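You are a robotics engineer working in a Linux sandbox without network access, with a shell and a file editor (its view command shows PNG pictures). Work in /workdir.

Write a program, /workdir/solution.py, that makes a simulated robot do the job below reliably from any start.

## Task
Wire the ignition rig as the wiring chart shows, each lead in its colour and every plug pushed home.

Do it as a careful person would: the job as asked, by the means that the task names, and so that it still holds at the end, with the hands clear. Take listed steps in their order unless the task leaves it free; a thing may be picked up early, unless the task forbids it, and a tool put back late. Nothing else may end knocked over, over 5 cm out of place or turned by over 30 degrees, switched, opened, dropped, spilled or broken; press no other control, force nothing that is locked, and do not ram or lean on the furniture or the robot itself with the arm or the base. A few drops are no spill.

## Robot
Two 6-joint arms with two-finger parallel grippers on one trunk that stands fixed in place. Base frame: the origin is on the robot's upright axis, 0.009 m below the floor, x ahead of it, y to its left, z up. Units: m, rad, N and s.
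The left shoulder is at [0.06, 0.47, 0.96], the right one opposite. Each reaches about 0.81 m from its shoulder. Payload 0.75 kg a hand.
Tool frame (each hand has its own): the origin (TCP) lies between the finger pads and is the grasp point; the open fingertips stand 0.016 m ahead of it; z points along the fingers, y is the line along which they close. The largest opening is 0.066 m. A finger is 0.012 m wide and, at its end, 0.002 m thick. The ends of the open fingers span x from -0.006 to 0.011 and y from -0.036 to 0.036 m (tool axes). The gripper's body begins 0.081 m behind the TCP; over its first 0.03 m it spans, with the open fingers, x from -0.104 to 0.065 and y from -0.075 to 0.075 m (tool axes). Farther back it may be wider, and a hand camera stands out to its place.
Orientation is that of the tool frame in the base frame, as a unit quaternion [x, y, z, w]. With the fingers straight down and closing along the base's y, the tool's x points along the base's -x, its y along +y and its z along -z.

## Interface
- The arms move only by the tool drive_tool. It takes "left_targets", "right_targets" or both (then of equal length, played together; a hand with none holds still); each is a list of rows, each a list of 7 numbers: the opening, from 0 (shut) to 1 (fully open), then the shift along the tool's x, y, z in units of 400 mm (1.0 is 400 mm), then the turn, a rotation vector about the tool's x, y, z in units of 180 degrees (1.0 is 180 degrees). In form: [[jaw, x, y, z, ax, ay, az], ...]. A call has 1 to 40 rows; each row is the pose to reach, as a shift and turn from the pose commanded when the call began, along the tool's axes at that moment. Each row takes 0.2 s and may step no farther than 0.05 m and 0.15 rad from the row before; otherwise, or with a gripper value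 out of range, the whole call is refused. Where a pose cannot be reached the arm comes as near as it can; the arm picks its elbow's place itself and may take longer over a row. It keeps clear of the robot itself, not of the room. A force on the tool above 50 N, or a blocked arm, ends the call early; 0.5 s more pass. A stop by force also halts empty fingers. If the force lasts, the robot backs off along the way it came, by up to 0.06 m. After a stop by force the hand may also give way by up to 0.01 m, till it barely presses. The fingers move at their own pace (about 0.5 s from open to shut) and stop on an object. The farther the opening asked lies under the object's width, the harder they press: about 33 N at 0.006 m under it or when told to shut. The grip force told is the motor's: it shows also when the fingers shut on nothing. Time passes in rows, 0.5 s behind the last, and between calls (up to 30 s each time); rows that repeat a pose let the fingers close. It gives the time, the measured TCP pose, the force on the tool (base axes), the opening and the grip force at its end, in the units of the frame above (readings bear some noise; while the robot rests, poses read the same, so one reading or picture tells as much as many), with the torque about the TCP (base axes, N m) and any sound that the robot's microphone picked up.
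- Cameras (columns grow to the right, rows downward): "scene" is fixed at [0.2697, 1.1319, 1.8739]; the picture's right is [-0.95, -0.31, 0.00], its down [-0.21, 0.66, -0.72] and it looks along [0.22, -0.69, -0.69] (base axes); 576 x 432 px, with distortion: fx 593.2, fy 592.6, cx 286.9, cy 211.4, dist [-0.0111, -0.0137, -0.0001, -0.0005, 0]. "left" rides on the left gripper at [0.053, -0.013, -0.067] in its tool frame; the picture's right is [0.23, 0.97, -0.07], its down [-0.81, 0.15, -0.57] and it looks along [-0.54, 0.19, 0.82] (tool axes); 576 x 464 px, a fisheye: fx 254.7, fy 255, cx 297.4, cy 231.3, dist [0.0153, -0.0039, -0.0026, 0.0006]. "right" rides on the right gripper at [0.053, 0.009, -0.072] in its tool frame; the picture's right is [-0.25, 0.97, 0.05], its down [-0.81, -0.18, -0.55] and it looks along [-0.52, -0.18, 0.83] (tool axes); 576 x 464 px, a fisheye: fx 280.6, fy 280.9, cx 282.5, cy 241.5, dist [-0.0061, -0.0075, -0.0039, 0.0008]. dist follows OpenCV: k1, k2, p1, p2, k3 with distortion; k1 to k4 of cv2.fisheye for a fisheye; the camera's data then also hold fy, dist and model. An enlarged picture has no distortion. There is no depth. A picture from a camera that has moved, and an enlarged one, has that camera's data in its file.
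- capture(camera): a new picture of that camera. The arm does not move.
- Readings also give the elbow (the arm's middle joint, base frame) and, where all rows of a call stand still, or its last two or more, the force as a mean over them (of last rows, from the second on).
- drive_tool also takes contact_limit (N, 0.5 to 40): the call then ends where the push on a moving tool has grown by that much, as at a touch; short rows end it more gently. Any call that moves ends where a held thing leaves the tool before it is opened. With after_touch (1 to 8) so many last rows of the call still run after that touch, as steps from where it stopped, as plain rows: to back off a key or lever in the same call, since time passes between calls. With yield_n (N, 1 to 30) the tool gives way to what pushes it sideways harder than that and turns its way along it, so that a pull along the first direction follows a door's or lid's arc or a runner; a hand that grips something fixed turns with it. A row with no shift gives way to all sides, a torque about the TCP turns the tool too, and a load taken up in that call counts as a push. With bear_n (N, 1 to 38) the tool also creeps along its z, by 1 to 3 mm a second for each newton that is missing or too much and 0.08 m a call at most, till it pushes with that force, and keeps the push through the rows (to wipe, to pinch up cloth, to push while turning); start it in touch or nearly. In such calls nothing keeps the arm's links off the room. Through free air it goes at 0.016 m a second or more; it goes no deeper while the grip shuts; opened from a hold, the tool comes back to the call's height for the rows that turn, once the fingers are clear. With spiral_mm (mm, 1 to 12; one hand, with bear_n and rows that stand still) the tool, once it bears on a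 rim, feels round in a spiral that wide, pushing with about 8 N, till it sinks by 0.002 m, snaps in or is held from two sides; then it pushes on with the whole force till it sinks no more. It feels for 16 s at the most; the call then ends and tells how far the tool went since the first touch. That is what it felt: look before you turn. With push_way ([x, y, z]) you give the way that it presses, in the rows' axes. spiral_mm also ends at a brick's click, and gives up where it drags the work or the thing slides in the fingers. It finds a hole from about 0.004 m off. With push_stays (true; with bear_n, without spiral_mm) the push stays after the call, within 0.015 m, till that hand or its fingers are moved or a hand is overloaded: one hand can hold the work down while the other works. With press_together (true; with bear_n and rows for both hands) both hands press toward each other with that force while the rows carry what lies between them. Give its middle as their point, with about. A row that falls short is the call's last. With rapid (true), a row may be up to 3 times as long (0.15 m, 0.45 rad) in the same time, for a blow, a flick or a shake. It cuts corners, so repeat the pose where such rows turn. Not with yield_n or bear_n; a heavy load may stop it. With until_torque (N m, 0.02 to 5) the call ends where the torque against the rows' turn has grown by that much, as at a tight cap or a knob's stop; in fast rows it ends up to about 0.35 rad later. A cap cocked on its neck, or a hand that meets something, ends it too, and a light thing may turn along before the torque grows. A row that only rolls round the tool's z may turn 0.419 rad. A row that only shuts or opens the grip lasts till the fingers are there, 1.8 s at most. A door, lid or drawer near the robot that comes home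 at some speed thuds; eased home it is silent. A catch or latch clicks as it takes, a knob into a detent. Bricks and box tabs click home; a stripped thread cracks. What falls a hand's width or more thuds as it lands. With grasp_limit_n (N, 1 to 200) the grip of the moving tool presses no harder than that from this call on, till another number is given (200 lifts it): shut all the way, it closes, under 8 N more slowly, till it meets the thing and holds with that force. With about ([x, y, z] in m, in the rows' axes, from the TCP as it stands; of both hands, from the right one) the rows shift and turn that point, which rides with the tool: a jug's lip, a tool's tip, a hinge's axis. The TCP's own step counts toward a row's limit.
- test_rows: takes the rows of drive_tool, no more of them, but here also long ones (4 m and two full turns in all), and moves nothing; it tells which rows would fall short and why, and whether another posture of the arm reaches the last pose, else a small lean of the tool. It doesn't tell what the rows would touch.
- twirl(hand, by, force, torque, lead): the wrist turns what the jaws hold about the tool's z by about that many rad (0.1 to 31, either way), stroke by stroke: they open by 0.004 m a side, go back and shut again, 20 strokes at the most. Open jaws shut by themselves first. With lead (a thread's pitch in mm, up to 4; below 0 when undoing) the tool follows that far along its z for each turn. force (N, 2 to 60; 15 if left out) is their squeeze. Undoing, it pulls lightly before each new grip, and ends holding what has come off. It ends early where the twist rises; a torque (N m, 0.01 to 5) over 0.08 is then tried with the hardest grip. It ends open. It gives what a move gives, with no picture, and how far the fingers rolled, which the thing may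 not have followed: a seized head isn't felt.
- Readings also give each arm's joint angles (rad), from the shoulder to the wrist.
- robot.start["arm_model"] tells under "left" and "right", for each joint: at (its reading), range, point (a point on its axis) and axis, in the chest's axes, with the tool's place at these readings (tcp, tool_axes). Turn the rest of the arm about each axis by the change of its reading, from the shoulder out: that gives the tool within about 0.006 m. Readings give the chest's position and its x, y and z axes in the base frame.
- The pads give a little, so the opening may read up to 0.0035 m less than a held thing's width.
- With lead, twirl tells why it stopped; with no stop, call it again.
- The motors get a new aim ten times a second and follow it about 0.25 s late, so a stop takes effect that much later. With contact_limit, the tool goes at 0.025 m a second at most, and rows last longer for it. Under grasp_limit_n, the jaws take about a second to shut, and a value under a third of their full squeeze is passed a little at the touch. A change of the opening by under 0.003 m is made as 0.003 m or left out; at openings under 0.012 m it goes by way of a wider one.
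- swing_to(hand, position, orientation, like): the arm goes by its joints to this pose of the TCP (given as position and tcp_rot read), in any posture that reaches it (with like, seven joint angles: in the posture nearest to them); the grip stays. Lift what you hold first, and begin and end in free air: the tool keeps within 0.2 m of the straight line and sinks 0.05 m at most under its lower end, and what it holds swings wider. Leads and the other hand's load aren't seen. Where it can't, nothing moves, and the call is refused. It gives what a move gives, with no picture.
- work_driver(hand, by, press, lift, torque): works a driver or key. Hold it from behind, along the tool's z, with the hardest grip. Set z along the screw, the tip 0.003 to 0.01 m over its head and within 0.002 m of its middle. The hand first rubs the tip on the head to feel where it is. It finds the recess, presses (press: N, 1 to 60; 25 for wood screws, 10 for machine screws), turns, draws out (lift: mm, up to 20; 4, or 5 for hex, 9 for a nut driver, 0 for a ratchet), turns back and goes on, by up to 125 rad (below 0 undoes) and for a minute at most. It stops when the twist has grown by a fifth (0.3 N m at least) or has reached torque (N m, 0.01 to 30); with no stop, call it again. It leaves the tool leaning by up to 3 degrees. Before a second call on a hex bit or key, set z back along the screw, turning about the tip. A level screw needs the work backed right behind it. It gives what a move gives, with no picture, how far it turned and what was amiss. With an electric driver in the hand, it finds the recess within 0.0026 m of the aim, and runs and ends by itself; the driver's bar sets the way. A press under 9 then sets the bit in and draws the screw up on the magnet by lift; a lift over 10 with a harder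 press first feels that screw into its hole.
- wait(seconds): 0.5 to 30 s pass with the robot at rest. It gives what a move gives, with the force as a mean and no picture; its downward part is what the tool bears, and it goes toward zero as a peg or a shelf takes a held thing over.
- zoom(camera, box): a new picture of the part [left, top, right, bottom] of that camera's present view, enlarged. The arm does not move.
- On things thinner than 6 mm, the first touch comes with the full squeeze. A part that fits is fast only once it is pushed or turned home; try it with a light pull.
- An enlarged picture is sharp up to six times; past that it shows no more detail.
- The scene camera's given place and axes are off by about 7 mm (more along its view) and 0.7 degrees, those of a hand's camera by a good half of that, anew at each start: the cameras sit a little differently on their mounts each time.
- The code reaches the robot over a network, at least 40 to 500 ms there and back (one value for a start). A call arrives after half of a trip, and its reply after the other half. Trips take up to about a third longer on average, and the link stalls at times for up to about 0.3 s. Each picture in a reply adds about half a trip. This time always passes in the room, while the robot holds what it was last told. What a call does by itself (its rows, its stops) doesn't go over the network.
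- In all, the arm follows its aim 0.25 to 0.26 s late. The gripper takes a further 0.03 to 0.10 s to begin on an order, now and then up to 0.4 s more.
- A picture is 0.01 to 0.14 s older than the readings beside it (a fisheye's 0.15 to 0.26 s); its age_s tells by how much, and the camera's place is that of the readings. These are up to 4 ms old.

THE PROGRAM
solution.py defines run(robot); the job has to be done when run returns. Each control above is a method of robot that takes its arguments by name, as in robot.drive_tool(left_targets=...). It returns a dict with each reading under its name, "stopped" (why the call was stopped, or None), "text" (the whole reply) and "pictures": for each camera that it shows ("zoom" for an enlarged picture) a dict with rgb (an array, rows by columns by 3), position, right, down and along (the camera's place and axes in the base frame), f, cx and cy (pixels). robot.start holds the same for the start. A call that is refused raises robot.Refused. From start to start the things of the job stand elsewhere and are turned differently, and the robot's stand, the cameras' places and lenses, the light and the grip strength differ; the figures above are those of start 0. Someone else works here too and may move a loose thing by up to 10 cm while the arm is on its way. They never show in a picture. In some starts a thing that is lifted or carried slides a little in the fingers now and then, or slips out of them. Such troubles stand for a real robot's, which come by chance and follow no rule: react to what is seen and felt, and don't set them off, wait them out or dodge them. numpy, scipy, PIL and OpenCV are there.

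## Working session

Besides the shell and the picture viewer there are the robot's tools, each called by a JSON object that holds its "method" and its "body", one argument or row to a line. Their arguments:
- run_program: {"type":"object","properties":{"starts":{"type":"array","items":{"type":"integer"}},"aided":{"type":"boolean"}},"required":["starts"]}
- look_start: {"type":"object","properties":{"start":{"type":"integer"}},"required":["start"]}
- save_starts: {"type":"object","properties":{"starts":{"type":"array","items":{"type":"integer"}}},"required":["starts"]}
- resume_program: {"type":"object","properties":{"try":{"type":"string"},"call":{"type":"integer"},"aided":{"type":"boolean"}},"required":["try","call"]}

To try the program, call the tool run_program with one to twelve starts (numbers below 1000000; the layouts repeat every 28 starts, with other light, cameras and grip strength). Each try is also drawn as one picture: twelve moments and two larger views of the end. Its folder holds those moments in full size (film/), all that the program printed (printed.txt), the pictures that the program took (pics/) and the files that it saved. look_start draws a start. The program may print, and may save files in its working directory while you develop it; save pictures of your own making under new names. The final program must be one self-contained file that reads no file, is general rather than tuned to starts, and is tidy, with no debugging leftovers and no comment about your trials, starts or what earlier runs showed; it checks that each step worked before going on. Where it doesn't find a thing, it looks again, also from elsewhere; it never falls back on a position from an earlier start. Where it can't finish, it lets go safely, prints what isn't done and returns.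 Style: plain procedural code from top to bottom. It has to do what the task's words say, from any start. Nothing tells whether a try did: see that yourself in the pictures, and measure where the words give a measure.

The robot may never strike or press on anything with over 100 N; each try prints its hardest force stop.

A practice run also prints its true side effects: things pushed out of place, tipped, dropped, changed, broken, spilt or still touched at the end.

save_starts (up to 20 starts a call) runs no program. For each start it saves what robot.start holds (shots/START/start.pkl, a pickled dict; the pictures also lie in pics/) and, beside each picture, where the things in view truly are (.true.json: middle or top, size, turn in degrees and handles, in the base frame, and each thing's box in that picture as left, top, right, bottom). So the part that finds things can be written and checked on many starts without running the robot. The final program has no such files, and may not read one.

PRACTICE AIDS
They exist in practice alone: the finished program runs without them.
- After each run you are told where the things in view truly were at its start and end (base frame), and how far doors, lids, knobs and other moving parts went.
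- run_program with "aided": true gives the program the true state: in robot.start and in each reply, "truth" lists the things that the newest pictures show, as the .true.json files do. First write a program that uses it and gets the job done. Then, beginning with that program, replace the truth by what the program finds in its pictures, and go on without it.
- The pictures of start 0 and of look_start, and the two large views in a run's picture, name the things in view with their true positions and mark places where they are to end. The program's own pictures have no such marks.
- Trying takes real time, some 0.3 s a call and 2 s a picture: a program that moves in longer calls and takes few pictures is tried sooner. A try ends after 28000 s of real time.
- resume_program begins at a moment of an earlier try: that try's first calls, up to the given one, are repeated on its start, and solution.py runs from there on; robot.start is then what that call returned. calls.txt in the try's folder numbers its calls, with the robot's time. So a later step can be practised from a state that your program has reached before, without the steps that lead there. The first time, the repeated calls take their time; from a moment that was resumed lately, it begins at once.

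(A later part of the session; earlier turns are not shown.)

```bash
cd /workdir && cat src/20_arm.py src/30_pictures.py src/55_room.py
```

```text
# ---------------------------------------------------------------- the arms' kinematics

UPPER_ARM, FOREARM, HAND_LENGTH, ARM_BEND = 0.30584, 0.3, 0.19975, 0.19596
JOINTS = [0, 1, 3, 4, 5, 6]  # the readings' third joint is fixed


def chain(hand, q):
    """Elbow, wrist and tool pose at the joint angles q."""
    q = np.asarray(q, float)
    spin = -SIDE[hand]
    waist = about(2, spin * q[..., 0])
    elbow = arms[hand]["shoulder"] + (waist @ about(1, q[..., 1] + ARM_BEND))[..., 2] * UPPER_ARM
    fore = waist @ about(1, q[..., 1] + q[..., 2])
    wrist = elbow + fore[..., 2] * FOREARM
    R = fore @ about(2, spin * q[..., 3]) @ about(1, q[..., 4]) @ about(2, spin * q[..., 5])
    return elbow, wrist, pose(R, wrist + R[..., 2] * HAND_LENGTH)


def lean_of(hand, errors):
    """How the whole arm leans about its shoulder."""
    R = rotation([errors[6], errors[7], 0])
    return pose(R, arms[hand]["shoulder"] - R @ arms[hand]["shoulder"])


def tool_pose(hand, q=None, errors=None):
    """Where the tool truly is at the joint readings q."""
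    q = arms[hand]["q"] if q is None else q
    errors = arms[hand]["errors"] if errors is None else errors
    return lean_of(hand, errors) @ chain(hand, q + errors[:6])[2]


def mount_of(hand, errors=None):
    """The camera's true pose in the tool frame."""
    errors = arms[hand]["errors"] if errors is None else errors
    return nudged(arms[hand]["mount"], errors[8:])


def reach_for(hand, target, end):
    """The first three true joint angles that bring a point of the forearm's frame to the target."""
    target = target - arms[hand]["shoulder"]
    out = np.sqrt(np.maximum(target[..., 0] ** 2 + target[..., 1] ** 2 - end[..., 1] ** 2, 1e-4))
    waist = np.arctan2(target[..., 1], target[..., 0]) - np.arctan2(end[..., 1], out)
    link = np.hypot(end[..., 0], end[..., 2])
    far = np.minimum(np.hypot(out, target[..., 2]), UPPER_ARM + link - 0.002)
    slope = np.arctan2(out, target[..., 2])
    upper = slope - np.arccos(np.clip((UPPER_ARM ** 2 + far ** 2 - link ** 2) / (2 * UPPER_ARM * far), -1, 1))
    fore = slope + np.arccos(np.clip((link ** 2 + far ** 2 - UPPER_ARM ** 2) / (2 * link * far), -1, 1))
    fore = fore - np.arctan2(end[..., 0], end[..., 2])
    return np.stack([-SIDE[hand] * waist, upper - ARM_BEND, fore - upper + ARM_BEND], axis=-1)


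def joints_for(hand, T):
    """The joint readings at which the tool truly has the pose T."""
    errors = arms[hand]["errors"]
    spin = -SIDE[hand]
    T = np.linalg.inv(lean_of(hand, errors)) @ T
    q = reach_for(hand, T[..., :3, 3] - HAND_LENGTH * T[..., :3, 2], UP * FOREARM)
    M = np.swapaxes(about(2, spin * q[..., 0]) @ about(1, q[..., 1] + q[..., 2]), -1, -2) @ T[..., :3, :3]
    wrist = np.stack([spin * np.arctan2(M[..., 1, 2], M[..., 0, 2]), np.arccos(np.clip(M[..., 2, 2], -1, 1)),
                      spin * np.arctan2(M[..., 2, 1], -M[..., 2, 0])], axis=-1)
    return np.concatenate([q, wrist], axis=-1) - errors[:6]


def ease_of(hand, q):
    """How far (rad) a posture is from the joints' limits, a stretched arm and a straight wrist."""
    low, high = arms[hand]["range"].T
    ease = np.minimum(q - low, high - q).min(axis=-1) - 0.08
    return np.minimum(ease, np.minimum(q[..., 4] - 0.25, q[..., 2] - 0.42))


def way_between(hand, q0, q1, share):
    """Postures at these shares of the way: the TCP goes straight while the wrist's joints turn evenly."""
    errors = arms[hand]["errors"]
    share = np.asarray(share)[:, None]
    q = q0 + (q1 - q0) * share + errors[:6]
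    start, end = chain(hand, np.array([q0, q1]) + errors[:6])[2][:, :3, 3]
    tcp = UP * FOREARM + (about(2, -SIDE[hand] * q[:, 3]) @ about(1, q[:, 4]))[..., 2] * HAND_LENGTH
    q[:, :3] = reach_for(hand, start + (end - start) * share, tcp)
    return np.clip(q - errors[:6], *(arms[hand]["range"] + [0.05, -0.05]).T)


def joint_effects(hand, q):
    """The tool's shift and turn in base axes for each joint's turn (6 by 6)."""
    T = tool_pose(hand, q)
    local = gap(T, tool_pose(hand, q + np.eye(6) * 1e-5)).T / 1e-5
    return np.vstack([T[:3, :3] @ local[:3], T[:3, :3] @ local[3:]])


def sag_and_friction(hand, q):
    """How far (rad) each command has to lead its joint against the arm's weight and against friction."""
    elbow, wrist, T = chain(hand, q)
    out = heading(-SIDE[hand] * q[0])
    palm = wrist + T[:3, :3] @ [-0.012, 0, 0.09]
    fore = 0.38 * elbow + 0.62 * wrist
    on_elbow = (7.2 * (fore - elbow) + 7.8 * (palm - elbow)) @ out
    on_shoulder = on_elbow + 20.5 * (elbow - arms[hand]["shoulder"]) @ out
    on_roll = SIDE[hand] * 7.8 * unit(wrist - elbow) @ np.cross(palm - wrist, UP)
    sag = np.array([0, -2.7 * on_shoulder, -3.0 * on_elbow, -13 * on_roll, 0, 0])
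    friction = np.array([4, 1.55 * abs(on_shoulder), 2.3 * abs(on_elbow), 3.5, 1.5, 4.5])
    return sag / 1000, friction / 1000


# ---------------------------------------------------------------- moving

JAW_SPAN = 0.066


def read_pose(reply, hand):
    return pose(Rotation.from_quat(reply[hand + "_tcp_rot"]).as_matrix(), reply[hand + "_position"])


def take_readings(reply):
    """Keep a reply's readings; the joint angles are sharpened with the tool's pose."""
    weights = 1 / np.array([0.00012] * 3 + [0.0015] * 3)
    for hand in HANDS:
        q = np.array(reply[hand + "_joint angles"])[JOINTS]
        T = chain(hand, q)[2]
        J = gap(T, chain(hand, q + np.eye(6) * 1e-5)[2]).T / 1e-5 * weights[:, None]
        q += np.linalg.solve(J.T @ J + np.eye(6) / 0.0007 ** 2, J.T @ (gap(T, read_pose(reply, hand)) * weights))
        arms[hand].update(q=q, opening=reply[hand + "_opening"], force=np.array(reply[hand + "_wrist_force"]))
    job["heard"] = str(reply.get("heard", ""))
    return reply


def wait(seconds):
    return take_readings(job["robot"].wait(seconds=seconds))


def swing(hand, q):
    """Send the arm to a posture by an absolute order, so that its command is known from here on."""
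    T = chain(hand, q)[2]
    take_readings(job["robot"].swing_to(
        hand=hand, position=T[:3, 3].tolist(), orientation=Rotation.from_matrix(T[:3, :3]).as_quat().tolist(),
        like=np.insert(q, 2, 0).tolist()))
    arms[hand].update(command=q, going=np.zeros(6))


def send(commands, **options):
    """Play lists of joint commands, for one hand or both, as rows."""
    rows = {}
    for hand, postures in commands.items():
        arm = arms[hand]
        steps = gap(chain(hand, arm["command"])[2], chain(hand, postures)[2]) / ([0.4] * 3 + [np.pi] * 3)
        rows[hand + "_targets"] = [[min(arm["jaw"] / JAW_SPAN, 1.0), *step] for step in steps.tolist()]
    reply = take_readings(job["robot"].drive_tool(**rows, **options))
    for hand, postures in commands.items():
        arms[hand]["command"] = np.array(postures[-1])
    lost = [hand for hand in holders() if arms[hand]["opening"] < 0.55 * arms[hand]["holds"]["opening"]]
    for hand in lost:
        arms[hand]["holds"] = None
    if reply["stopped"]:
        for hand in commands:
            swing(hand, arms[hand]["q"] + sag_and_friction(hand, arms[hand]["q"])[0])
        raise Trouble("the arm was stopped: %s" % reply["stopped"])
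    if lost:
        raise Trouble("a plug has left the %s hand" % lost[0])


def led(hand, way):
    """The commands under which the soft joints follow a way."""
    arm = arms[hand]
    commands = []
    for before, q in zip([arm["q"], *way], way):
        arm["going"] = np.clip(arm["going"] + (q - before) / 0.0008, -1, 1)
        sag, friction = sag_and_friction(hand, q)
        commands.append(q + sag + arm["trim"][0] + (friction + arm["trim"][1]) * arm["going"])
    return commands


def move(goals, pace=1.0):
    """Take one hand or both to these postures, starting and ending gently."""
    starts = {hand: arms[hand]["q"] for hand in goals}
    count = 1
    for hand, goal in goals.items():
        T = chain(hand, way_between(hand, starts[hand], goal, np.linspace(0, 1, 21)))[2]
        steps = gap(T[:-1], T[1:]) * 20
        need = max(length(steps[:, :3]).max() / 0.022, length(steps[:, 3:]).max() / 0.075) / pace
        count = max(count, int(np.ceil(max(need, 2 * np.sqrt(need)))))
    legs = int(np.ceil(count / 40))
    t = np.linspace(0, 1, int(np.ceil(count / legs)) + 1)[1:]
    for leg in range(legs):
        share = (leg + t * t * (3 - 2 * t)) / legs
        send({hand: led(hand, way_between(hand, starts[hand], goal, share)) for hand, goal in goals.items()})
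    for hand, goal in goals.items():
        arm = arms[hand]
        if length(gap(tool_pose(hand), tool_pose(hand, goal))[:3]) > 0.02:
            swing(hand, arm["q"] + sag_and_friction(hand, arm["q"])[0])
            raise Trouble("the %s arm fell short" % hand)
        short = np.clip(goal - arm["q"], -0.006, 0.006)
        arm["trim"] = np.clip(arm["trim"] * 0.97 + [0.25 * short, 0.2 * short * arm["going"]], -0.007, 0.007)


def move_to(hand, T, within=None, pace=1.0):
    """Take the tool to a pose; with a tolerance, correct until the readings are that near."""
    q = joints_for(hand, T)
    if ease_of(hand, q) < -0.06:
        raise Trouble("a pose is out of the %s arm's reach" % hand)
    for _ in range(5):
        move({hand: q}, pace)
        if within is None or length(tool_pose(hand)[:3, 3] - T[:3, 3]) < within:
            break


def set_jaw(hand, opening, **options):
    arms[hand]["jaw"] = opening
    send({hand: [arms[hand]["command"]] * 2}, **options)


# ---------------------------------------------------------------- pictures

def given_pose(picture):
    R = np.stack([picture["right"], picture["down"], picture["along"]], axis=1)
    return pose(Rotation.from_matrix(R).as_matrix(), picture["position"])


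def look(hand, target, spread):
    """An undistorted picture toward a point; spread is the tangent of half the picture's angle."""
    lens = arms[hand]["lens"]
    camera = tool_pose(hand) @ mount_of(hand)
    ahead = placed(np.linalg.inv(camera), target)
    middle = ahead[:2] / max(ahead[2], 0.5 * length(ahead))
    size = np.array(lens["rgb"].shape[1::-1])
    half = np.full(2, spread * 0.7)
    centre = unit(middle) * np.arctan(length(middle))
    for _ in range(20):  # the box in the fisheye whose corners span the wanted square
        corners = centre + half * np.array([[-1, -1], [-1, 1], [1, -1], [1, 1]])
        flat = unit(corners) * np.tan(np.minimum(length(corners), 1.2))[:, None]
        half = half * (2 * spread / np.ptp(flat, axis=0)) ** 0.4
        centre = centre + 0.25 * (middle - (flat.min(axis=0) + flat.max(axis=0)) / 2)
    low = np.clip((centre - half) * lens["f"] + [lens["cx"], lens["cy"]], 0, size - 40)
    high = np.clip((centre + half) * lens["f"] + [lens["cx"], lens["cy"]], low + 40, size)
    picture = job["robot"].zoom(camera=hand, box=[int(v) for v in (*low, *high)])["pictures"]["zoom"]
    return prepared(dict(rgb=picture["rgb"], f=picture["f"], centre=np.array([picture["cx"], picture["cy"]]) - 0.3,
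                         pose=camera, hand=hand, q=arms[hand]["q"],
                         hands=[(np.linalg.inv(tool_pose(h)) @ camera, arms[h]["opening"]) for h in HANDS]))


def prepared(view):
    """Add the smoothed picture and its edge field (edge strength times the doubled edge angle)."""
    view["smooth"] = cv2.GaussianBlur(view["rgb"].astype(np.float32), (0, 0), 0.7)
    gx, gy = (cv2.Sobel(view["smooth"], -1, *order, scale=0.125) for order in ((1, 0), (0, 1)))
    xx, yy, xy = (gx * gx).sum(axis=2), (gy * gy).sum(axis=2), (gx * gy).sum(axis=2)
    strength = np.sqrt(xx + yy)
    view["field"] = np.dstack([xx - yy, 2 * xy]) / (strength * (strength + 12) + 1e-6)[..., None]
    return view


def pixels(view, points, camera=None):
    local = placed(np.linalg.inv(view["pose"] if camera is None else camera), points)
    return local[..., :2] / np.maximum(local[..., 2:], 1e-3) * view["f"] + view["centre"]


def inside(view, uv, margin=2):
    return np.all((uv > margin) & (uv < np.array(view["rgb"].shape[1::-1]) - 1 - margin), axis=-1)


def sample(image, uv, border=cv2.BORDER_REPLICATE):
    return cv2.remap(image, np.clip(uv, -3e4, 3e4).astype(np.float32), None, cv2.INTER_LINEAR, borderMode=border)


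def outline(view, points, tangents):
    """The pixels of points on an edge and the edge's normals in the picture."""
    uv = pixels(view, points)
    along = unit(pixels(view, points + tangents * 1e-5) - uv)
    return uv, along[:, ::-1] * [1, -1]


def outline_scores(view, uv, normals, reach):
    """How well an outline meets edges for each shift up to reach (columns, rows)."""
    ru, rv = reach
    field = cv2.split(cv2.copyMakeBorder(view["field"], rv, rv, ru, ru, cv2.BORDER_CONSTANT))
    scores = np.zeros((2 * rv + 1, 2 * ru + 1), np.float32)
    for (u, v), (a, b) in zip(np.rint(uv).astype(int), normals):
        for part, share in zip(field, (a * a - b * b, 2 * a * b)):
            cv2.scaleAdd(part[v:v + 2 * rv + 1, u:u + 2 * ru + 1], share, scores, scores)
    return scores / len(uv)


def peaks(scores, least, count, apart=5):
    """Columns and rows of the highest local maxima."""
    rows, columns = np.nonzero((scores >= cv2.dilate(scores, np.ones((apart, apart)))) & (scores > least))
    best = np.argsort(-scores[rows, columns])[:count]
    return np.stack([columns[best], rows[best]], axis=1)


def edges_near(view, uv, normals, reach):
    """The offset along each normal to the clearest edge within reach, and that edge's strength."""
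    t = np.arange(-np.ceil(2 * reach) - 2, np.ceil(2 * reach) + 3) / 2
    colours = cv2.remap(view["smooth"], (uv[:, None] + normals[:, None] * t[:, None]).astype(np.float32), None,
                        cv2.INTER_CUBIC, borderMode=cv2.BORDER_REPLICATE)
    change = colours[:, 2:] - colours[:, :-2]
    slope = length(2 * change - change.mean(axis=2, keepdims=True))
    middle = slope[:, 1:-1] * (slope[:, 1:-1] >= np.maximum(slope[:, :-2], slope[:, 2:]))
    at = (middle / (middle + 15) * (1 - 0.4 * (t[2:-2] / reach) ** 2)).argmax(axis=1) + 1
    before, top, after = (slope[np.arange(len(uv)), at + k] for k in (-1, 0, 1))
    between = np.clip(0.5 * (before - after) / np.minimum(before - 2 * top + after, -1e-3), -1, 1)
    return t[at + 1] + between * 0.5, top * (top >= np.maximum(before, after))


def outline_shift(view, uv, normals):
    """The small shift that lays a closed outline on its edges, and how well it then fits."""
    shift = np.zeros(3)
    A = np.column_stack([normals, np.ones(len(uv))])
    for reach, slack in ((2, 1.5), (1.5, 0.7), (1.5, 0.4)):
        offset, strength = edges_near(view, uv + shift[:2] + normals * shift[2], normals, reach)
        weight = np.minimum(strength / 12, 1) / np.hypot(1, offset / slack)
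        B = A.T * weight ** 2
        shift += np.linalg.solve(B @ A + np.eye(3) * 0.1, B @ offset)
    return shift[:2], weight.mean()


# ---------------------------------------------------------------- keeping clear

# The rig's parts as upright blocks: middle x and y, half length and width, radius of the corners, top.
BLOCKS = np.array([(-67.5, 0, 143, 201, 0, 22), (0, 0, 67, 187, 0, 104), (46, 0, 14, 180, 0, 114),
                   (-46, 0, 14, 180, 0, 114), (-162.5, 158.6, 32, 25, 0, 73), (-148.4, 71.6, 0, 0, 37, 120),
                   (-148.4, -46.1, 0, 0, 43, 114), (-198, -46.1, 10, 17, 0, 72), (-148.4, -108, 10, 20, 0, 70),
                   *[(x * 1000, y * 1000, 0, 0, 8, z * 1000) for x, y, z in SOCKETS.values()]]) / 1000

# Balls (x, y, z and radius) that fill a finger, with y counted from its pad, and the rest of the hand.
FINGER = np.array([(-4, 1.5, 14, 2.5), (2.5, 1.5, 14, 2.5), (9, 1.5, 14, 2.5), (-7, 2.5, 5, 3.5), (2, 2.5, 5, 3.5),
                   (11, 2.5, 5, 3.5), (-10, 3, -6, 4.5), (2, 4, -6, 5), (13, 3, -6, 4.5), (-14, 4, -19, 6),
                   (1, 6, -19, 7), (16, 4, -19, 6), (-18, 5, -33, 8), (0, 8, -33, 10), (19, 5, -33, 8),
                   (-21, 8, -47, 11), (0, 10, -47, 13), (21, 8, -47, 11), (-14, 10, -63, 18), (14, 10, -63, 18)]) / 1000
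PALM = np.array([*[(x, y, -89, 18) for x in (-6, 6) for y in range(-64, 65, 16)], (-45, 0, -125, 24),
                 *[(x, y, z, 19) for x, z in ((-72, -120), (-100, -112), (-108, -132)) for y in (-9, 9)],
                 (32, 0, -100, 16), (0, 0, -125, 38), (0, 0, -160, 36), (0, 0, -200, 42)]) / 1000

# A lead's length, how long it hangs, and the length over which it bends under its plug's weight.
LEADS = {"red": (0.32, 0.245, 0.05), "blue": (0.245, 0.215, 0.08), "yellow": (0.255, 0.248, 0.04),
         "green": (0.3, 0.292, 0.04)}


def hand_balls(hand):
    """The balls that fill a hand and its camera, in the tool frame."""
    finger = FINGER + [0, max(arms[hand]["jaw"], arms[hand]["opening"]) / 2, 0, 0]
    return np.vstack([finger, finger * [1, -1, 1, 1], PALM, [*placed(mount_of(hand), -UP * 0.013), 0.017]])


def balls(hand, q):
    """Middles and radii of the balls that fill a hand and its forearm."""
    elbow, wrist, _ = chain(hand, q + arms[hand]["errors"][:6])
    parts = hand_balls(hand)
    forearm = wrist[..., None, :] + (elbow - wrist)[..., None, :] * np.linspace(0.12, 1, 8)[:, None]
    return np.concatenate([placed(tool_pose(hand, q), parts[:, :3]), forearm], axis=-2), np.append(parts[:, 3], [0.042] * 8)


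def room_at(points, plugged=None):
    """How far points are from the bench, the rig, its plugs, the chart and the robot's trunk."""
    plugs = [(*SOCKETS[name][:2], 0, 0, plug["radius"], SOCKETS[name][2] + plug["length"] - plug["pin"] - 0.004)
             for name in plugged or job["plugged"] for plug in [PLUGS[plug_for(name)]]]
    blocks = np.vstack([BLOCKS, *plugs]) * size()
    local = (points - job["rig"][:3]) @ about(2, job["rig"][3])
    x, y, z = np.moveaxis(local, -1, 0)
    chart = np.maximum.reduce([0.11 - x + 0.25 * z, -y, z - 0.33])
    trunk = np.maximum(points[..., 0] - 0.17, points[..., 2] - 0.86)
    room = np.minimum(np.minimum.reduce([z, chart, trunk]), 0.09)
    near = (z < 0.27) & (np.abs(y) < 0.3) & (np.abs(x + 0.07) < 0.25)
    beside = length(np.maximum(np.abs(local[near][:, None, :2] - blocks[:, :2]) - blocks[:, 2:4], 0)) - blocks[:, 4]
    above = z[near][:, None] - blocks[:, 5]
    away = np.hypot(np.maximum(beside, 0), np.maximum(above, 0)) + np.minimum(np.maximum(beside, above), 0)
    room[near] = np.minimum(room[near], away.min(axis=1))
    return room


def apart(middles, radii, others, other_radii):
    """The least distance between two sets of balls."""
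    squares = (np.sum(middles ** 2, axis=-1)[..., None] + np.sum(others ** 2, axis=-1)[..., None, :]
               - 2 * middles @ np.swapaxes(others, -1, -2))
    return np.min(np.sqrt(np.abs(squares)) - radii[:, None] - other_radii, axis=(-1, -2), initial=1.0)


def room_for(hand, q):
    middles, radii = balls(hand, q)
    return (room_at(middles) - radii).min(axis=-1)


def held_pose(hand, q=None):
    return tool_pose(hand, q) @ arms[hand]["holds"]["pose"]


def tail_of(kind, T):
    """Where the lead leaves a plug, and which way."""
    return placed(T, -UP * measure(kind, "length")), -T[..., :3, 2]


def holders():
    return [hand for hand in HANDS if arms[hand]["holds"]]


def lead_ends(postures):
    """The tails of the lead in work, for its plugs that are in a hand or in a socket."""
    return ([tail_of(arms[hand]["holds"]["kind"], held_pose(hand, postures.get(hand))) for hand in holders()]
            + [tail_of(plug_for(name), seat_of(name)) for name in job["sockets"] if name in job["plugged"]])


def hanging_end(end):
    """About where a lead that hangs from one tail has its other."""
    (place, way), (_, reach, bend) = end, LEADS[job["colour"]]
    half = angle_between(way, -UP)[..., None] / 2
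    drop = reach * size() - 2 * bend * (1 - np.cos(half))
    return place + unit(way * [1, 1, 0]) * 2 * bend * np.sin(half) - UP * drop, UP


def bow_length(ends, handle):
    (a, from_a), (b, from_b) = ends
    return (length(b - a) + length(b - a + (from_b - from_a) * np.asarray(handle)[..., None])) / 2 + handle


def bow(colour, ends):
    """Points along a lead that bows from one tail to the other."""
    (a, from_a), (b, from_b) = ends
    handle = 0.05
    for _ in range(6):
        handle = np.maximum(handle + 0.8 * (LEADS[colour][0] * size() - bow_length(ends, handle)), 0.02)
    corners = np.stack(np.broadcast_arrays(a, a + from_a * handle[..., None], b + from_b * handle[..., None], b), axis=-2)
    t = np.linspace(0, 1, 19)[:, None]
    return np.hstack([(1 - t) ** 3, 3 * t * (1 - t) ** 2, 3 * t * t * (1 - t), t ** 3]) @ corners


def arch(socket):
    """Points along a socket's lead when both its plugs are home."""
    colour, partner = lead_of(socket)
    return bow(colour, [tail_of(plug_for(name), seat_of(name)) for name in (socket, partner)])


def lead_from(ends):
    """Points along the lead in work when it has these ends, with its plug if one hangs free."""
    if len(ends) == 2:
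        return bow(job["colour"], ends)
    place, way = hanging_end(ends[0])
    place = place + job["hangs off"]
    return np.concatenate([bow(job["colour"], [ends[0], (place, way)]), place[..., None, :] - UP * [[0.025], [0.05]]],
                          axis=-2)


def past_palm(hand, q, lead):
    """How far a lead passes from the body of a hand, on which it could get caught."""
    middles, radii = balls(hand, q)
    return apart(middles[..., 2 * len(FINGER):, :], radii[2 * len(FINGER):], lead, 0)


def room_for_both(postures, hands=None):
    """The room that the arms have from things and from each other, and the slack of the lead they hold."""
    hands = hands or list(postures)
    rooms = [room_for(hand, postures[hand]) for hand in hands]
    rooms += [room_at(held_pose(hand, postures[hand])[..., None, :3, 3])[..., 0] for hand in hands if arms[hand]["holds"]]
    postures = {hand: postures.get(hand, arms[hand]["q"]) for hand in HANDS}
    rooms.append(apart(*balls("left", postures["left"]), *balls("right", postures["right"])) - 0.005)
    ends = lead_ends(postures)
    for k, hand in enumerate(holders()):
        if hand in hands:
            rooms.append(past_palm(hand, postures[hand], lead_from(ends)) + 0.005)
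            if len(ends) == 2:
                place, way = ends[1 - k]
                rooms += [unwound(hand, postures[hand], unit(place + way * by - ends[k][0])) for by in (0, 0.08)]
                rooms.append(LEADS[job["colour"]][0] * size() - bow_length(ends, 0.055))
            else:
                rooms.append(unwound(hand, postures[hand], -UP))
    return np.minimum.reduce(np.broadcast_arrays(*rooms))


def unwound(hand, q, onward):
    """How far a lead that runs on this way is from passing to the pin's side and winding round the fingers."""
    pin_side = tool_pose(hand, q)[..., :3, 0] * np.sign(arms[hand]["holds"]["pose"][0, 2])
    return 0.1 * (0.6 - np.sum(onward * pin_side, axis=-1))


def room_from_leads(hand, q):
    """The room that an arm has from the leads on the rig and from one that only the other hand holds."""
    middles, radii = balls(hand, q)
    leads = job["leads"]
    if arms[hand]["holds"]:
        middles = np.concatenate([middles, placed(held_pose(hand, q), -UP * [[0.005], [0.025]])], axis=-2)
        radii = np.append(radii, [0.005, 0.01])
    elif holders():
        leads = np.vstack([leads, lead_from(lead_ends({}))])
    return apart(middles, radii, leads, 0.004)


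def room_for_lead(ends):
    """The room that the rig and its leads leave round the lead in work."""
    points = lead_from(ends)
    points[..., 2] = np.maximum(points[..., 2], bench() + 0.06)
    return np.minimum(room_at(points).min(axis=-1), apart(points, np.zeros(points.shape[-2]), job["leads"], 0))


def route_cost(stops):
    """What a route through these postures costs: a little for its length and much for any lack of room."""
    ways = {hand: np.vstack([way_between(hand, a[hand], b[hand], np.linspace(0, 1, 25))
                             for a, b in zip(stops, stops[1:])]) for hand in stops[0]}
    room = room_for_both(ways)
    cost = 500 * max(min(0.02, room[0], room[-1]) - 0.002 - room.min(), 0)
    for hand, way in ways.items():
        steps = length(np.diff(tool_pose(hand, way)[:, :3, 3], axis=0)) + 0.05 * length(np.diff(way, axis=0))
        cost += steps @ (1 + 300 * np.maximum(0.03 - room_from_leads(hand, way[1:]), 0))
        if arms[hand]["holds"]:
            margin = 0.06 / len(lead_ends({}))
            cost += steps @ (100 * np.maximum(margin - room_for_lead(lead_ends(ways))[1:], 0))
    return cost, room.min() > min(0.006, room[0] - 0.002, room[-1] - 0.002)


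def route_to(goals):
    """The stops of a route to these postures that keeps clear of things, or None."""
    start = {hand: arms[hand]["q"] for hand in goals}
    best = [start, goals]
    cost, clear = route_cost(best)
    direct = sum(length(gap(tool_pose(hand), tool_pose(hand, q))[:3]) + 0.05 * length(q - start[hand])
                 for hand, q in goals.items())
    if direct < 0.008:
        return []
    random = job["chance"]
    for attempt in range(600):
        if clear and cost < direct * 1.1 + 0.02 + attempt * 0.005:
            break
        stops, scatter = best[1:-1], 0.03
        if attempt % 2 == 0 or not stops:
            stops, scatter = [{hand: way_between(hand, start[hand], q, [np.clip(share + random.normal(0, 0.15), 0, 1)])[0]
                               for hand, q in goals.items()} for share in ([0.5], [0.15, 0.85])[attempt % 4 // 2]], 0.07
        stops = [{hand: joints_for(hand, shifted(tool_pose(hand, q), random.normal(UP * (scatter - 0.03) * 1.5, scatter)))
                  for hand, q in stop.items()} for stop in stops]
        if all(ease_of(hand, q) > 0 for stop in stops for hand, q in stop.items()):
            other_cost, other_clear = route_cost([start, *stops, goals])
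            if other_cost < cost:
                best, cost, clear = [start, *stops, goals], other_cost, other_clear
    return best[1:] if clear else None


def follow(route, pace):
    if route is None:
        raise Trouble("no clear way was found for the arms")
    for stop in route:
        move(stop, pace)


def travel(goals, pace=1.0):
    """Take one hand or both to these postures."""
    follow(route_to(goals), pace)


def merits(hand, poses, least):
    """Postures for choices (first axis) of several stages (second axis), and how good each choice is."""
    q = joints_for(hand, poses)
    ease = ease_of(hand, q).min(axis=1)
    merit = np.full(len(q), -np.inf)
    able = (ease > 0) & (np.ptp(q, axis=1).max(axis=1) < 1.5)
    if able.any():
        room = (room_for(hand, q[able]) - least).min(axis=1)
        merit[able] = np.where(room > 0, 3 * room / (np.abs(room) + 0.005) + np.minimum(ease[able], 0.35) * 4
                               + 40 * np.minimum(room_from_leads(hand, q[able]), 0.03).mean(axis=1)
                               - 0.1 * length(q[able, 0] - arms[hand]["q"]), -np.inf)
    return q, merit


def from_other_arm(hand, q):
    """What it takes from the merit of some choices that they come near the other arm."""
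    room = apart(*balls(hand, q), *balls(OTHER[hand], arms[OTHER[hand]]["q"])).min(axis=1)
    return np.where(room > 0.015, 60 * np.minimum(room - 0.04, 0), -np.inf)


def best_of(merit, what):
    """The best choice; after setbacks, one of the better ones."""
    if not np.isfinite(merit).any():
        raise Trouble("there is no room to " + what)
    return np.argmax(merit + job["chance"].normal(0, 0.2 * min(job["setbacks"], 3), np.shape(merit)))


def travel_to_best(postures, merit, what, pace=1.0):
    """Take one hand or both to the best of some postures, with the way there taken into account; gives which."""
    joints, choices, rest = np.hstack(list(postures.values())), [], merit.copy()
    while len(choices) < 12 and np.isfinite(rest).any():
        choices.append(rest.argmax())
        rest[length(joints - joints[choices[-1]]) < 0.7] = -np.inf
    start = {hand: arms[hand]["q"] for hand in postures}
    goals = [{hand: q[k] for hand, q in postures.items()} for k in choices]
    merit = merit[choices] - [0.3 * min(route_cost([start, goal])[0], 25) for goal in goals]
    for _ in range(4):
        k = best_of(merit, what)
        route, merit[k] = route_to(goals[k]), -np.inf
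        if route is not None:
            break
    follow(route, pace)
    return choices[k]
```

```bash
cd /workdir && cat src/70_handling.py
```

```text
# ---------------------------------------------------------------- taking up a lead

TURNS = np.radians(np.arange(0, 360, 7.5))
BENCH_PLAY = (0.012, 0.003)  # how much wider than a lying plug the jaws are, at first and at last


def plug_in_hand(kind, angle, ahead=0.004, proud=0.0176):
    """The pose in the tool frame of a plug between the pads, at an angle to the fingers."""
    way = about(1, angle)[..., 2]
    return pose(axes(way, [0, 1, 0]), [0.0025, 0, ahead] + way * (measure(kind, "pin") + proud))


def by_the_pin(kind, angle=1.8):
    """The hold that leaves a plug's body free for the other hand."""
    return plug_in_hand(kind, angle, 0.008, -0.018 if kind == "long" else -0.014)


def width_at(kind, by_pin):
    return 2 * measure(kind, "pin radius" if by_pin else "radius")


def is_by_pin(kind, held):
    return length(held[:3, 3]) < measure(kind, "pin") + 0.005


def hold_of(hand):
    """How far a held plug's shoulder stands before the middle of the pads, and its axis beyond it."""
    holds = arms[hand]["holds"]
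    way, tip = holds["pose"][:3, 2], holds["pose"][:3, 3] - PADS
    return tip @ way - measure(holds["kind"], "pin"), np.cross(tip, way)[1] * np.sign(way[0])


def tool_round(T, held, turn):
    """The tool pose that brings a held plug to the pose T, turned about the plug's axis."""
    return T @ pose(about(2, turn), np.zeros(3)) @ np.linalg.inv(held)


def backed(T, by):
    return shifted(T, -T[..., :3, 2] * by)


def watch(hand, target, away, above, bearing=np.zeros(3)):
    """Take a hand's camera to a free place at about this distance from a target, best looking along a bearing."""
    options = [(target + (UP * above - heading(turn) * (away + farther)) * scale, -heading(turn + twist),
                6 * heading(turn) @ bearing + 3 * scale - 20 * farther)
               for turn in TURNS[::2] for twist in (0, -0.6, 0.6)
               for scale, farther in ((1, 0), (0.8, 0), (1, 0.08), (0.9, 0.18), (0.8, 0.32))]
    eyes, backs, liking = map(np.array, zip(*options))
    q, merit = merits(hand, gaze(hand, eyes, target, backs)[:, None], 0.025)
    travel_to_best({hand: q[:, 0]}, merit + liking + from_other_arm(hand, q), "look")


def close_on(hand, kind, T):
    """Shut the hand on the plug at T and make sure that it holds it."""
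    held = np.linalg.inv(tool_pose(hand)) @ T
    held = pose(axes(held[:3, 2] * [1, 0, 1], [0, 1, 0]), held[:3, 3] * [1, 0, 1])
    by_pin = is_by_pin(kind, held)
    set_jaw(hand, 0.0)
    width, opening = width_at(kind, by_pin), arms[hand]["opening"]
    if not max(width - 0.006, 0.001) < opening < width + 0.0005:
        raise Trouble("the %s hand did not get hold of its plug" % hand)
    arms[hand]["holds"] = dict(kind=kind, pose=held, by_pin=by_pin, opening=opening)
    check_hold(hand, 0.002)


def check_hold(hand, play=0.004):
    """See how the plug sits in the hand now. The fingers hide one that is held by its pin."""
    holds = arms[hand]["holds"]
    if holds["by_pin"]:
        return
    expected = tool_pose(hand) @ pose(axes(holds["pose"][:3, 2] * [1, 0, 1], [0, 1, 0]), holds["pose"][:3, 3] * [1, 0, 1])
    view = look(hand, placed(expected, -UP * 0.02), 0.5)
    for slide, pivot, least in ((play, 50 * play, 0.55), (0.01, 0.35, 0.75)):
        T, fit = fit_held(view, hand, expected, (slide, 0.001, slide), pivot)
        if fit > least:
            note_hold(hand, T)
            return


def note_hold(hand, T):
    held = np.linalg.inv(tool_pose(hand)) @ T
    arms[hand]["holds"]["pose"] = pose(axes(held[:3, 2], [0, 1, 0]), held[:3, 3])


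def grasps_on_bench(plug, by_pin):
    """Pairs of tool poses that take a lying plug, with the jaws wide and nearly shut, the fingertips just off the bench."""
    kind, way = plug["kind"], plug["pose"][:3, 2]
    T = pose(axes(way, np.cross(way, UP)), plug["pose"][:3, 3])
    poses = np.concatenate([tool_round(T, by_the_pin(kind, angle) if by_pin else plug_in_hand(kind, angle, 0.008, 0.0145),
                                       np.arange(-0.6, 0.61, 0.1) + (angle < 0) * np.pi)
                            for sign in (1, -1) for angle in sign * np.radians(np.arange(90 if by_pin else 42, 127, 6))])
    poses = np.concatenate([shifted(poses, T[:3, 0] * aside) for aside in (0, -0.005, 0.005)])
    stages = []
    for play in BENCH_PLAY:
        half = (width_at(kind, by_pin) + play) / 2
        lowest = placed(poses, [(x, y, 0.016) for x in (-0.006, 0.011) for y in (-half, half)])[..., 2].min(axis=1)
        stages.append(backed(poses, np.maximum(bench() + play / 10 - lowest, 0)[:, None] / -poses[:, 2:3, 2]))
    return np.stack(stages, axis=1)


def bite_of(held):
    """How far the fingertips reach past the axis of a plug between them."""
    way = held[..., :3, 2]
    return np.maximum(*[np.cross([x, 0, 0.016] - held[..., :3, 3], way)[..., 1] * np.sign(way[..., 0]) for x in (-0.006, 0.011)])


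def is_wrong_end(kind):
    """A red lead has to hang from its long plug; the short one only serves to lay it where that can be taken."""
    return job["colour"] == "red" and kind == "short"


def picked_by_pin(hand, kind):
    """Whether a hand has to pick a plug by its pin for the plug to end in the right hold; hand-overs swap pin and body."""
    own, other = job["parts"][hand], job["parts"][OTHER[hand]]
    return not is_wrong_end(kind) and (not own["socket"] if kind == own["kind"] else bool(other["socket"]))


def grasp_merits(hand, plug, others):
    """Postures above and at each grasp of a lying plug, and how good each grasp is."""
    kind, part, arm = plug["kind"], job["parts"][hand], dict(arms[hand])
    by_pin = picked_by_pin(hand, kind)
    wide, snug = np.swapaxes(grasps_on_bench(plug, by_pin), 0, 1)
    arms[hand].update(jaw=0, opening=width_at(kind, by_pin) + BENCH_PLAY[0])
    q, merit = merits(hand, np.stack([shifted(wide, UP * 0.05), shifted(wide, UP * 0.012), wide], axis=1),
                      np.array([0.008, 0.003, -0.006]))
    for other in others:
        if other is not plug:
            back = np.arange(0.002, measure(other["kind"], "length"), 0.004)
            crowding = apart(*balls(hand, q[:, 2]), placed(other["pose"], -UP * back[:, None]), np.interp(back, *profile(other["kind"]).T))
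            merit += 250 * np.minimum(crowding - 0.003, 0)
    arms[hand] = arm
    held = np.linalg.inv(snug) @ plug["pose"]
    angle, bite = np.arctan2(held[:, 0, 2], held[:, 2, 2]), bite_of(held)
    if is_wrong_end(kind):
        merit -= 7
    elif by_pin:
        merit -= 1 if kind == "long" else 2
    elif kind == part["kind"]:
        merit += np.maximum(3 - 9 * np.abs(angle - part["angle"]), 0)
    merit += 200 * np.minimum(bite, 0.007) + 1200 * np.minimum(bite - 0.004, 0) - 3 * np.maximum(np.abs(angle) - 1.6, 0)
    merit += 5 * plug["fit"] - 2 * sum(length((grip_point(plug) - place)[:2]) < 0.016 for place in job["tried"])
    return q, merit - 3 * np.abs(snug[:, 2, 1]) - 100 * np.abs(held[:, 1, 3])


def pick_up(hand, plug, others):
    """Take a plug from the bench. One that the fingers only just get hold of is drawn to a better place instead."""
    kind, by_pin = plug["kind"], picked_by_pin(hand, plug["kind"])
    travel({OTHER[hand]: rest_posture(OTHER[hand])})
    set_jaw(hand, width_at(kind, by_pin) + BENCH_PLAY[0])
    q, merit = grasp_merits(hand, plug, others)
    job["tried"].append(grip_point(plug))
    choice = best_of(merit, "take a plug from the bench")
    travel({hand: q[choice, 0]})
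    for height, reach in ((0.02, 0.008), (0, 0.003)):
        view = look(hand, grip_point(plug), 0.45)
        plug = refit_freely(view, refit(view, plug, (0.01, 0.01, 0.003), 0.1, reach))
        wide, snug = grasps_on_bench(plug, by_pin)[choice]
        if (plug["fit"] < 0.5 or colour_of(view, kind, plug["pose"]) not in (plug["colour"], None)
                or room_for(hand, joints_for(hand, wide)) < -0.012):
            raise Trouble("a plug is no longer where it was seen")
        move_to(hand, shifted(wide, UP * height), within=0.002, pace=0.4)
    set_jaw(hand, width_at(kind, by_pin) + BENCH_PLAY[1])
    move_to(hand, snug, within=0.002, pace=0.4)
    close_on(hand, kind, plug["pose"])
    homeward = unit((arms[hand]["shoulder"] - grip_point(plug)) * [1, 1, 0])
    if bite_of(arms[hand]["holds"]["pose"]) < 0.001:
        move_to(hand, shifted(tool_pose(hand), unit(homeward - 0.7 * plug["pose"][:3, 2]) * [0.05, 0.05, 0] + UP * 0.008), pace=0.3)
        arms[hand]["holds"] = None
        raise Trouble("a plug could not be gripped deeply enough")
    move_to(hand, shifted(tool_pose(hand), UP * 0.05 + homeward * 0.005), pace=0.5)
    spot = placed(plug["pose"], -UP * 0.14) * [1, 1, 0] + UP * (bench() + 0.19)
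    hold_up(hand, [spot + homeward * by for by in (0, 0.05, -0.05, 0.1, 0.16, 0.22)])
    check_hold(hand)


def hold_up(hand, spots, facing=np.zeros(3)):
    """Let the held lead hang down to one of some spots, the first if it can be, and best leave the hand this way."""
    kind, held = arms[hand]["holds"]["kind"], arms[hand]["holds"]["pose"]
    places = np.array([spot + UP * z for spot in spots for z in (0, 0.04)])
    leans = [np.zeros(3)] + [heading(turn) * lean for turn in TURNS[::4] for lean in (0.3, 0.6, 0.9, 1.2)]
    R = np.array([rotation(lean) @ axes(-UP, heading(turn)) for lean in leans for turn in TURNS[::3]])
    below = hanging_end(tail_of(kind, pose(R, np.zeros(3)) @ held))[0]
    T = pose(R, places[:, None] - below).reshape(-1, 4, 4)
    q, merit = merits(hand, T[:, None], 0.03)
    end = tail_of(kind, T @ held)
    job["hangs off"] = np.zeros(3)
    merit += (4 * T[:, 2, 3] - 1.5 * end[1][:, 2] + unit(end[1] * [1, 1, 0]) @ facing - 0.3 * length(q[:, 0] - arms[hand]["q"])
              - 15 * np.repeat(length((places - spots[0])[:, :2]), len(R)) + 40 * np.minimum(room_for_lead([end]), 0.08))
    free = (unwound(hand, q[:, 0], -UP) > 0.02) & (T[:, 2, 3] > bench() + LEADS[job["colour"]][0] * size() + 0.06)
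    travel_to_best({hand: q[:, 0]}, np.where(free, merit, -np.inf), "hold a lead up", 0.7)


def look_at_plug(hand, plug, reach):
    far = length(grip_point(plug) - (tool_pose(hand) @ mount_of(hand))[:3, 3])
    return look(hand, placed(plug["pose"], -UP * 0.025), (0.035 + reach) / far), far


def at_rest(hand, plug, reach):
    """Watch a plug that no hand holds until it is still; gives it as it then is, or None."""
    last, misses = None, 0
    for attempt in range(14):
        view, far = look_at_plug(hand, plug, reach)
        T, fit = fit_free(view, plug["kind"], plug["pose"], reach)
        seen = dict(plug, pose=T) if fit > 0.62 else None
        if seen and last and length(grip_point(seen) - grip_point(last)) < 0.012 * far:
            return seen
        if seen:
            plug, misses = dict(plug, pose=nudged(plug["pose"], gap(plug["pose"], T) / 2)), 0
        else:
            reach, misses = min(reach + 0.008, 0.03), misses + 1
        if misses > 3:
            break
        last = seen
        wait(0.5 if seen and attempt % 2 == 0 else 1.7)
    return None


def in_other_hand(hand, plug, reach):
    """The plug that the other hand holds, as this hand sees it, or None. From close by the fingers may hide it."""
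    by_pin = arms[OTHER[hand]]["holds"]["by_pin"]
    T, fit = fit_held(look_at_plug(hand, plug, reach)[0], OTHER[hand], plug["pose"], reach / 2, 0.2 if by_pin else 0.04)
    return dict(plug, pose=T) if fit > 0.5 else None if reach > 0.005 else plug


def grasps_in_air(hand, T, held, lead, margin=0.025):
    """Postures before and at the grasps all round a plug, and their merit."""
    grasps = tool_round(T, held, TURNS)
    q, merit = merits(hand, np.stack([backed(grasps, 0.06), grasps], axis=1), 0.012)
    return q, merit + 150 * np.minimum(past_palm(hand, q[:, 1], lead) - margin, 0)


def take(hand, plug, held, before, see, play):
    """Go from the posture before a plug onto it by sight, with this much play in the jaws, and shut them."""
    kind = plug["kind"]
    width = width_at(kind, is_by_pin(kind, held))
    travel({hand: before}, 0.7)
    set_jaw(hand, width + play)
    for reach in (0.012, 0.004, 0.004, 0.004):
        plug = see(hand, plug, reach)
        if not plug:
            raise Trouble("the %s hand does not see the plug that it is to take" % hand)
        grasp = pose(axes(plug["pose"][:3, 2], tool_pose(hand, before)[:3, 1]), plug["pose"][:3, 3]) @ np.linalg.inv(held)
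        miss = gap(tool_pose(hand), grasp)
        if length(miss[:3]) < 0.0017 and length(miss[3:]) < 0.07:
            break
        if room_for_both({hand: joints_for(hand, grasp)}) < -0.009:
            raise Trouble("a plug is not where there is room to take it")
        if length(miss[:2]) > 0.004 and miss[2] > 0.04:
            move_to(hand, backed(grasp, 0.035), pace=0.4)
        move_to(hand, grasp, within=0.0015, pace=0.4)
    if play > 0.012:
        set_jaw(hand, width + 0.007)
    close_on(hand, kind, plug["pose"])


def may_hang(plug):
    """Whether a plug is where the free end of the held lead can be."""
    tail = tail_of(plug["kind"], plug["pose"])[0]
    return room_at(tail[None])[0] > 0.03 and length(tail - lead_ends({})[0][0]) < LEADS[job["colour"]][0] * size() + 0.03


def see_hanging(hand):
    """Find the plug that hangs from the other hand, first from where the bare bench is behind it."""
    holder, kind = OTHER[hand], job["parts"][hand]["kind"]
    for behind, away, above, higher in ((-0.2, 0.26, 0.15, 0), (-0.28, 0.2, 0.18, 0.05), (0.1, 0.28, 0.03, 0.08),
                                        (-0.4, 0.28, 0.08, 0)):
        near = lead_from(lead_ends({}))[-2] + UP * higher
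        watch(hand, near, away, above, unit((on_rig([behind, 0.35 * SIDE[holder], 0]) - near) * [1, 1, 0]))
        wait(2)
        check_hold(holder)
        for plug in list(filter(may_hang, plugs_near(look(hand, near, 0.6), kind, job["colour"], near)))[:3]:
            plug = at_rest(hand, plug, 0.015)
            if plug and may_hang(plug):
                job["hangs off"] = tail_of(kind, plug["pose"])[0] - hanging_end(lead_ends({})[0])[0]
                return plug
    raise Trouble("the hanging plug is not seen")


def take_hanging(hand):
    """Have the other hand hold the lead up before the rig, and take the plug that hangs down."""
    holder, part = OTHER[hand], job["parts"][hand]
    spot, along = on_rig([-0.29, 0, 0.18]), heading(job["rig"][3] + np.pi / 2)
    facing = about(2, (0, 1.3, -1.3)[job["setbacks"] % 3]) @ along * SIDE[hand]
    travel({hand: rest_posture(hand)})
    hold_up(holder, [spot + along * (SIDE[holder] * y - spot[1]) for y in (0.03, 0.09, -0.03)], 2 * facing)
    set_jaw(hand, JAW_SPAN)
    plug = see_hanging(hand)
    held = plug_in_hand(part["kind"], max(part["angle"], 1.0))
    tail, way = tail_of(part["kind"], plug["pose"])
    leads = [lead_from(lead_ends({}) + [(tail, unit(way * [bulge, bulge, 1]))]) for bulge in (1, 1.8)]
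    q, merit = grasps_in_air(hand, plug["pose"], held, np.vstack(leads), 0.045)
    merit += from_other_arm(hand, q) - 0.35 * length(q[:, 1] - part["posture"])
    take(hand, plug, held, q[best_of(merit, "take the hanging plug"), 0], at_rest, 0.024)
    job["hung"] = {hand: arms[hand]["q"] for hand in HANDS}


def let_go(hand, wider):
    """Open the hand a little and draw it back."""
    arms[hand]["holds"] = None
    set_jaw(hand, arms[hand]["opening"] + wider)
    draw_back(hand)


def draw_back(hand):
    q = joints_for(hand, backed(tool_pose(hand), np.arange(0, 0.075, 0.01)[:, None]))
    room = room_for_both({hand: q})
    free = np.cumprod((ease_of(hand, q) > -0.05) & (room > min(room[0], 0.005) - 0.003)).sum()
    if free > 1:
        move({hand: q[free - 1]}, 0.4)


def let_hang():
    """Go back to where the hanging plug was taken, and let it hang again."""
    travel(job["hung"], 0.7)
    let_go(min(HANDS, key=lambda hand: tool_pose(hand)[2, 3]), 0.04)


def lay_down(hand):
    """Lay the held lead out on the bench beside the rig; if it is plugged in, put it down as near as it allows."""
    holds, far_end = arms[hand]["holds"], on_rig([-0.04, 0.31 * SIDE[hand], 0.1])
    places = [(x, y, z) for x in (-0.24, -0.16) for y in (0.1, 0.25, 0.4) for z in (0.04, 0.1, 0.2)]
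    if len(lead_ends({})) == 1:
        hold_up(hand, [far_end - heading(job["rig"][3]) * by for by in (0, 0.04, 0.08)])
        places = [(x, 0.4, z) for x in (-0.24, -0.2) for z in (0.03, 0.045, 0.06)]
    T = pose(axes(-UP, heading(TURNS[::3])), on_rig(np.array(places) * [1, SIDE[hand], 1])[:, None]).reshape(-1, 4, 4)
    q, merit = merits(hand, T[:, None], 0.005)
    tail, way = tail_of(holds["kind"], T @ holds["pose"])
    merit += T[:, :3, 3] @ [-10, 20 * SIDE[hand], -80] + 2 * np.sum(way * unit(far_end - tail), axis=1)
    travel_to_best({hand: q[:, 0]}, np.where(room_for_both({hand: q[:, 0]}) > 0.003, merit, -np.inf), "put a plug down", 0.5)
    if is_wrong_end(holds["kind"]):
        job["tried"].append(tool_pose(hand)[:3, 3])
    let_go(hand, 0.02)


def meeting_places(kind, fixed):
    """Poses of a plug at which the hands might meet, with the lead's other end fixed or free."""
    poses = []
    for turn in TURNS[::3]:
        for lean in (0.6, 1.0, 1.4, 1.8):
            way = heading(turn) * np.sin(lean) - UP * np.cos(lean)
            if fixed:
                reach = 0.62 * LEADS[job["colour"]][0] * size()
                tails = [fixed[0][0] + reach * (heading(turn + aside) * np.cos(rise) + UP * np.sin(rise))
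                         for rise in (lean / 2, lean / 2 + 0.35) for aside in (-0.7, 0, 0.7)]
            else:
                tails = [[on_rig([-0.28, 0, 0])[0] + x, 0, bench() + z] + way * [0.05, 0, 0]
                         for x in (-0.02, 0.03) for z in (0.33, 0.39, 0.45)]
            poses += [pose(axes(way, UP), tail + way * measure(kind, "length")) for tail in tails]
    return poses


def hand_over(hand):
    """Give this hand the plug that the other holds: the pin if that holds the body, else the body."""
    giver = OTHER[hand]
    kind, given = arms[giver]["holds"]["kind"], arms[giver]["holds"]["pose"]
    by_pin = not arms[giver]["holds"]["by_pin"]
    held = by_the_pin(kind) if by_pin else plug_in_hand(kind, job["parts"][hand]["angle"])
    job["hangs off"] = np.zeros(3)
    set_jaw(hand, width_at(kind, by_pin) + 0.011)
    fingers = 2 * len(FINGER)
    own, others = hand_balls(hand), hand_balls(giver)
    round_plug = placed(tool_round(given, held, TURNS), own[:, :3])
    close = apart(round_plug[:, :fingers], own[:fingers, 3], others[:, :3], others[:, 3])
    wide = apart(round_plug[:, fingers:], own[fingers:, 3], others[:, :3], others[:, 3])
    spacing = np.where((close > -0.001) & (wide > 0.025), 400 * np.minimum(close, 0.004) + 30 * np.minimum(wide, 0.05), -np.inf)
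    spacing = np.array([np.roll(spacing, k) for k in range(len(TURNS))])
    fixed = lead_ends({})[1:]
    options = []
    for T in [held_pose(giver)] + meeting_places(kind, fixed):
        ends = [tail_of(kind, T)] + fixed
        q, merit = grasps_in_air(hand, T, held, lead_from(ends))
        if fixed and not by_pin:
            merit -= 0.7 * length(q[:, 1] - job["parts"][hand]["posture"])
        if np.isfinite(merit).any():
            giving, other_merit = grasps_in_air(giver, T, given, lead_from(ends))
            other_merit += 200 * np.minimum(room_for_both({giver: giving[:, 1], hand: rest_posture(hand)}, [giver]) - 0.02, 0)
            total = other_merit[:, None] + merit + spacing + 60 * min(room_for_lead(ends), 0.05)
            k, j = np.unravel_index(total.argmax(), total.shape)
            options.append((total[k, j] - 5 * length(T[:3, 3] - held_pose(giver)[:3, 3]), giving[k, 1], q[j]))
    merit = [total + 200 * min(apart(*balls(hand, q[0]), *balls(giver, giving)) - 0.025, 0) for total, giving, q in options]
    _, giving, q = options[best_of(merit, "hand a plug over")]
    if room_for_both({giver: way_between(giver, arms[giver]["q"], giving, np.linspace(0, 1, 25))}).min() < 0.012:
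        travel({hand: rest_posture(hand)})
    travel({giver: giving}, 0.7)
    check_hold(giver)
    take(hand, dict(kind=kind, pose=held_pose(giver)), held, q[0], in_other_hand, 0.011)
    let_go(giver, 0.012)
    check_hold(hand)
```

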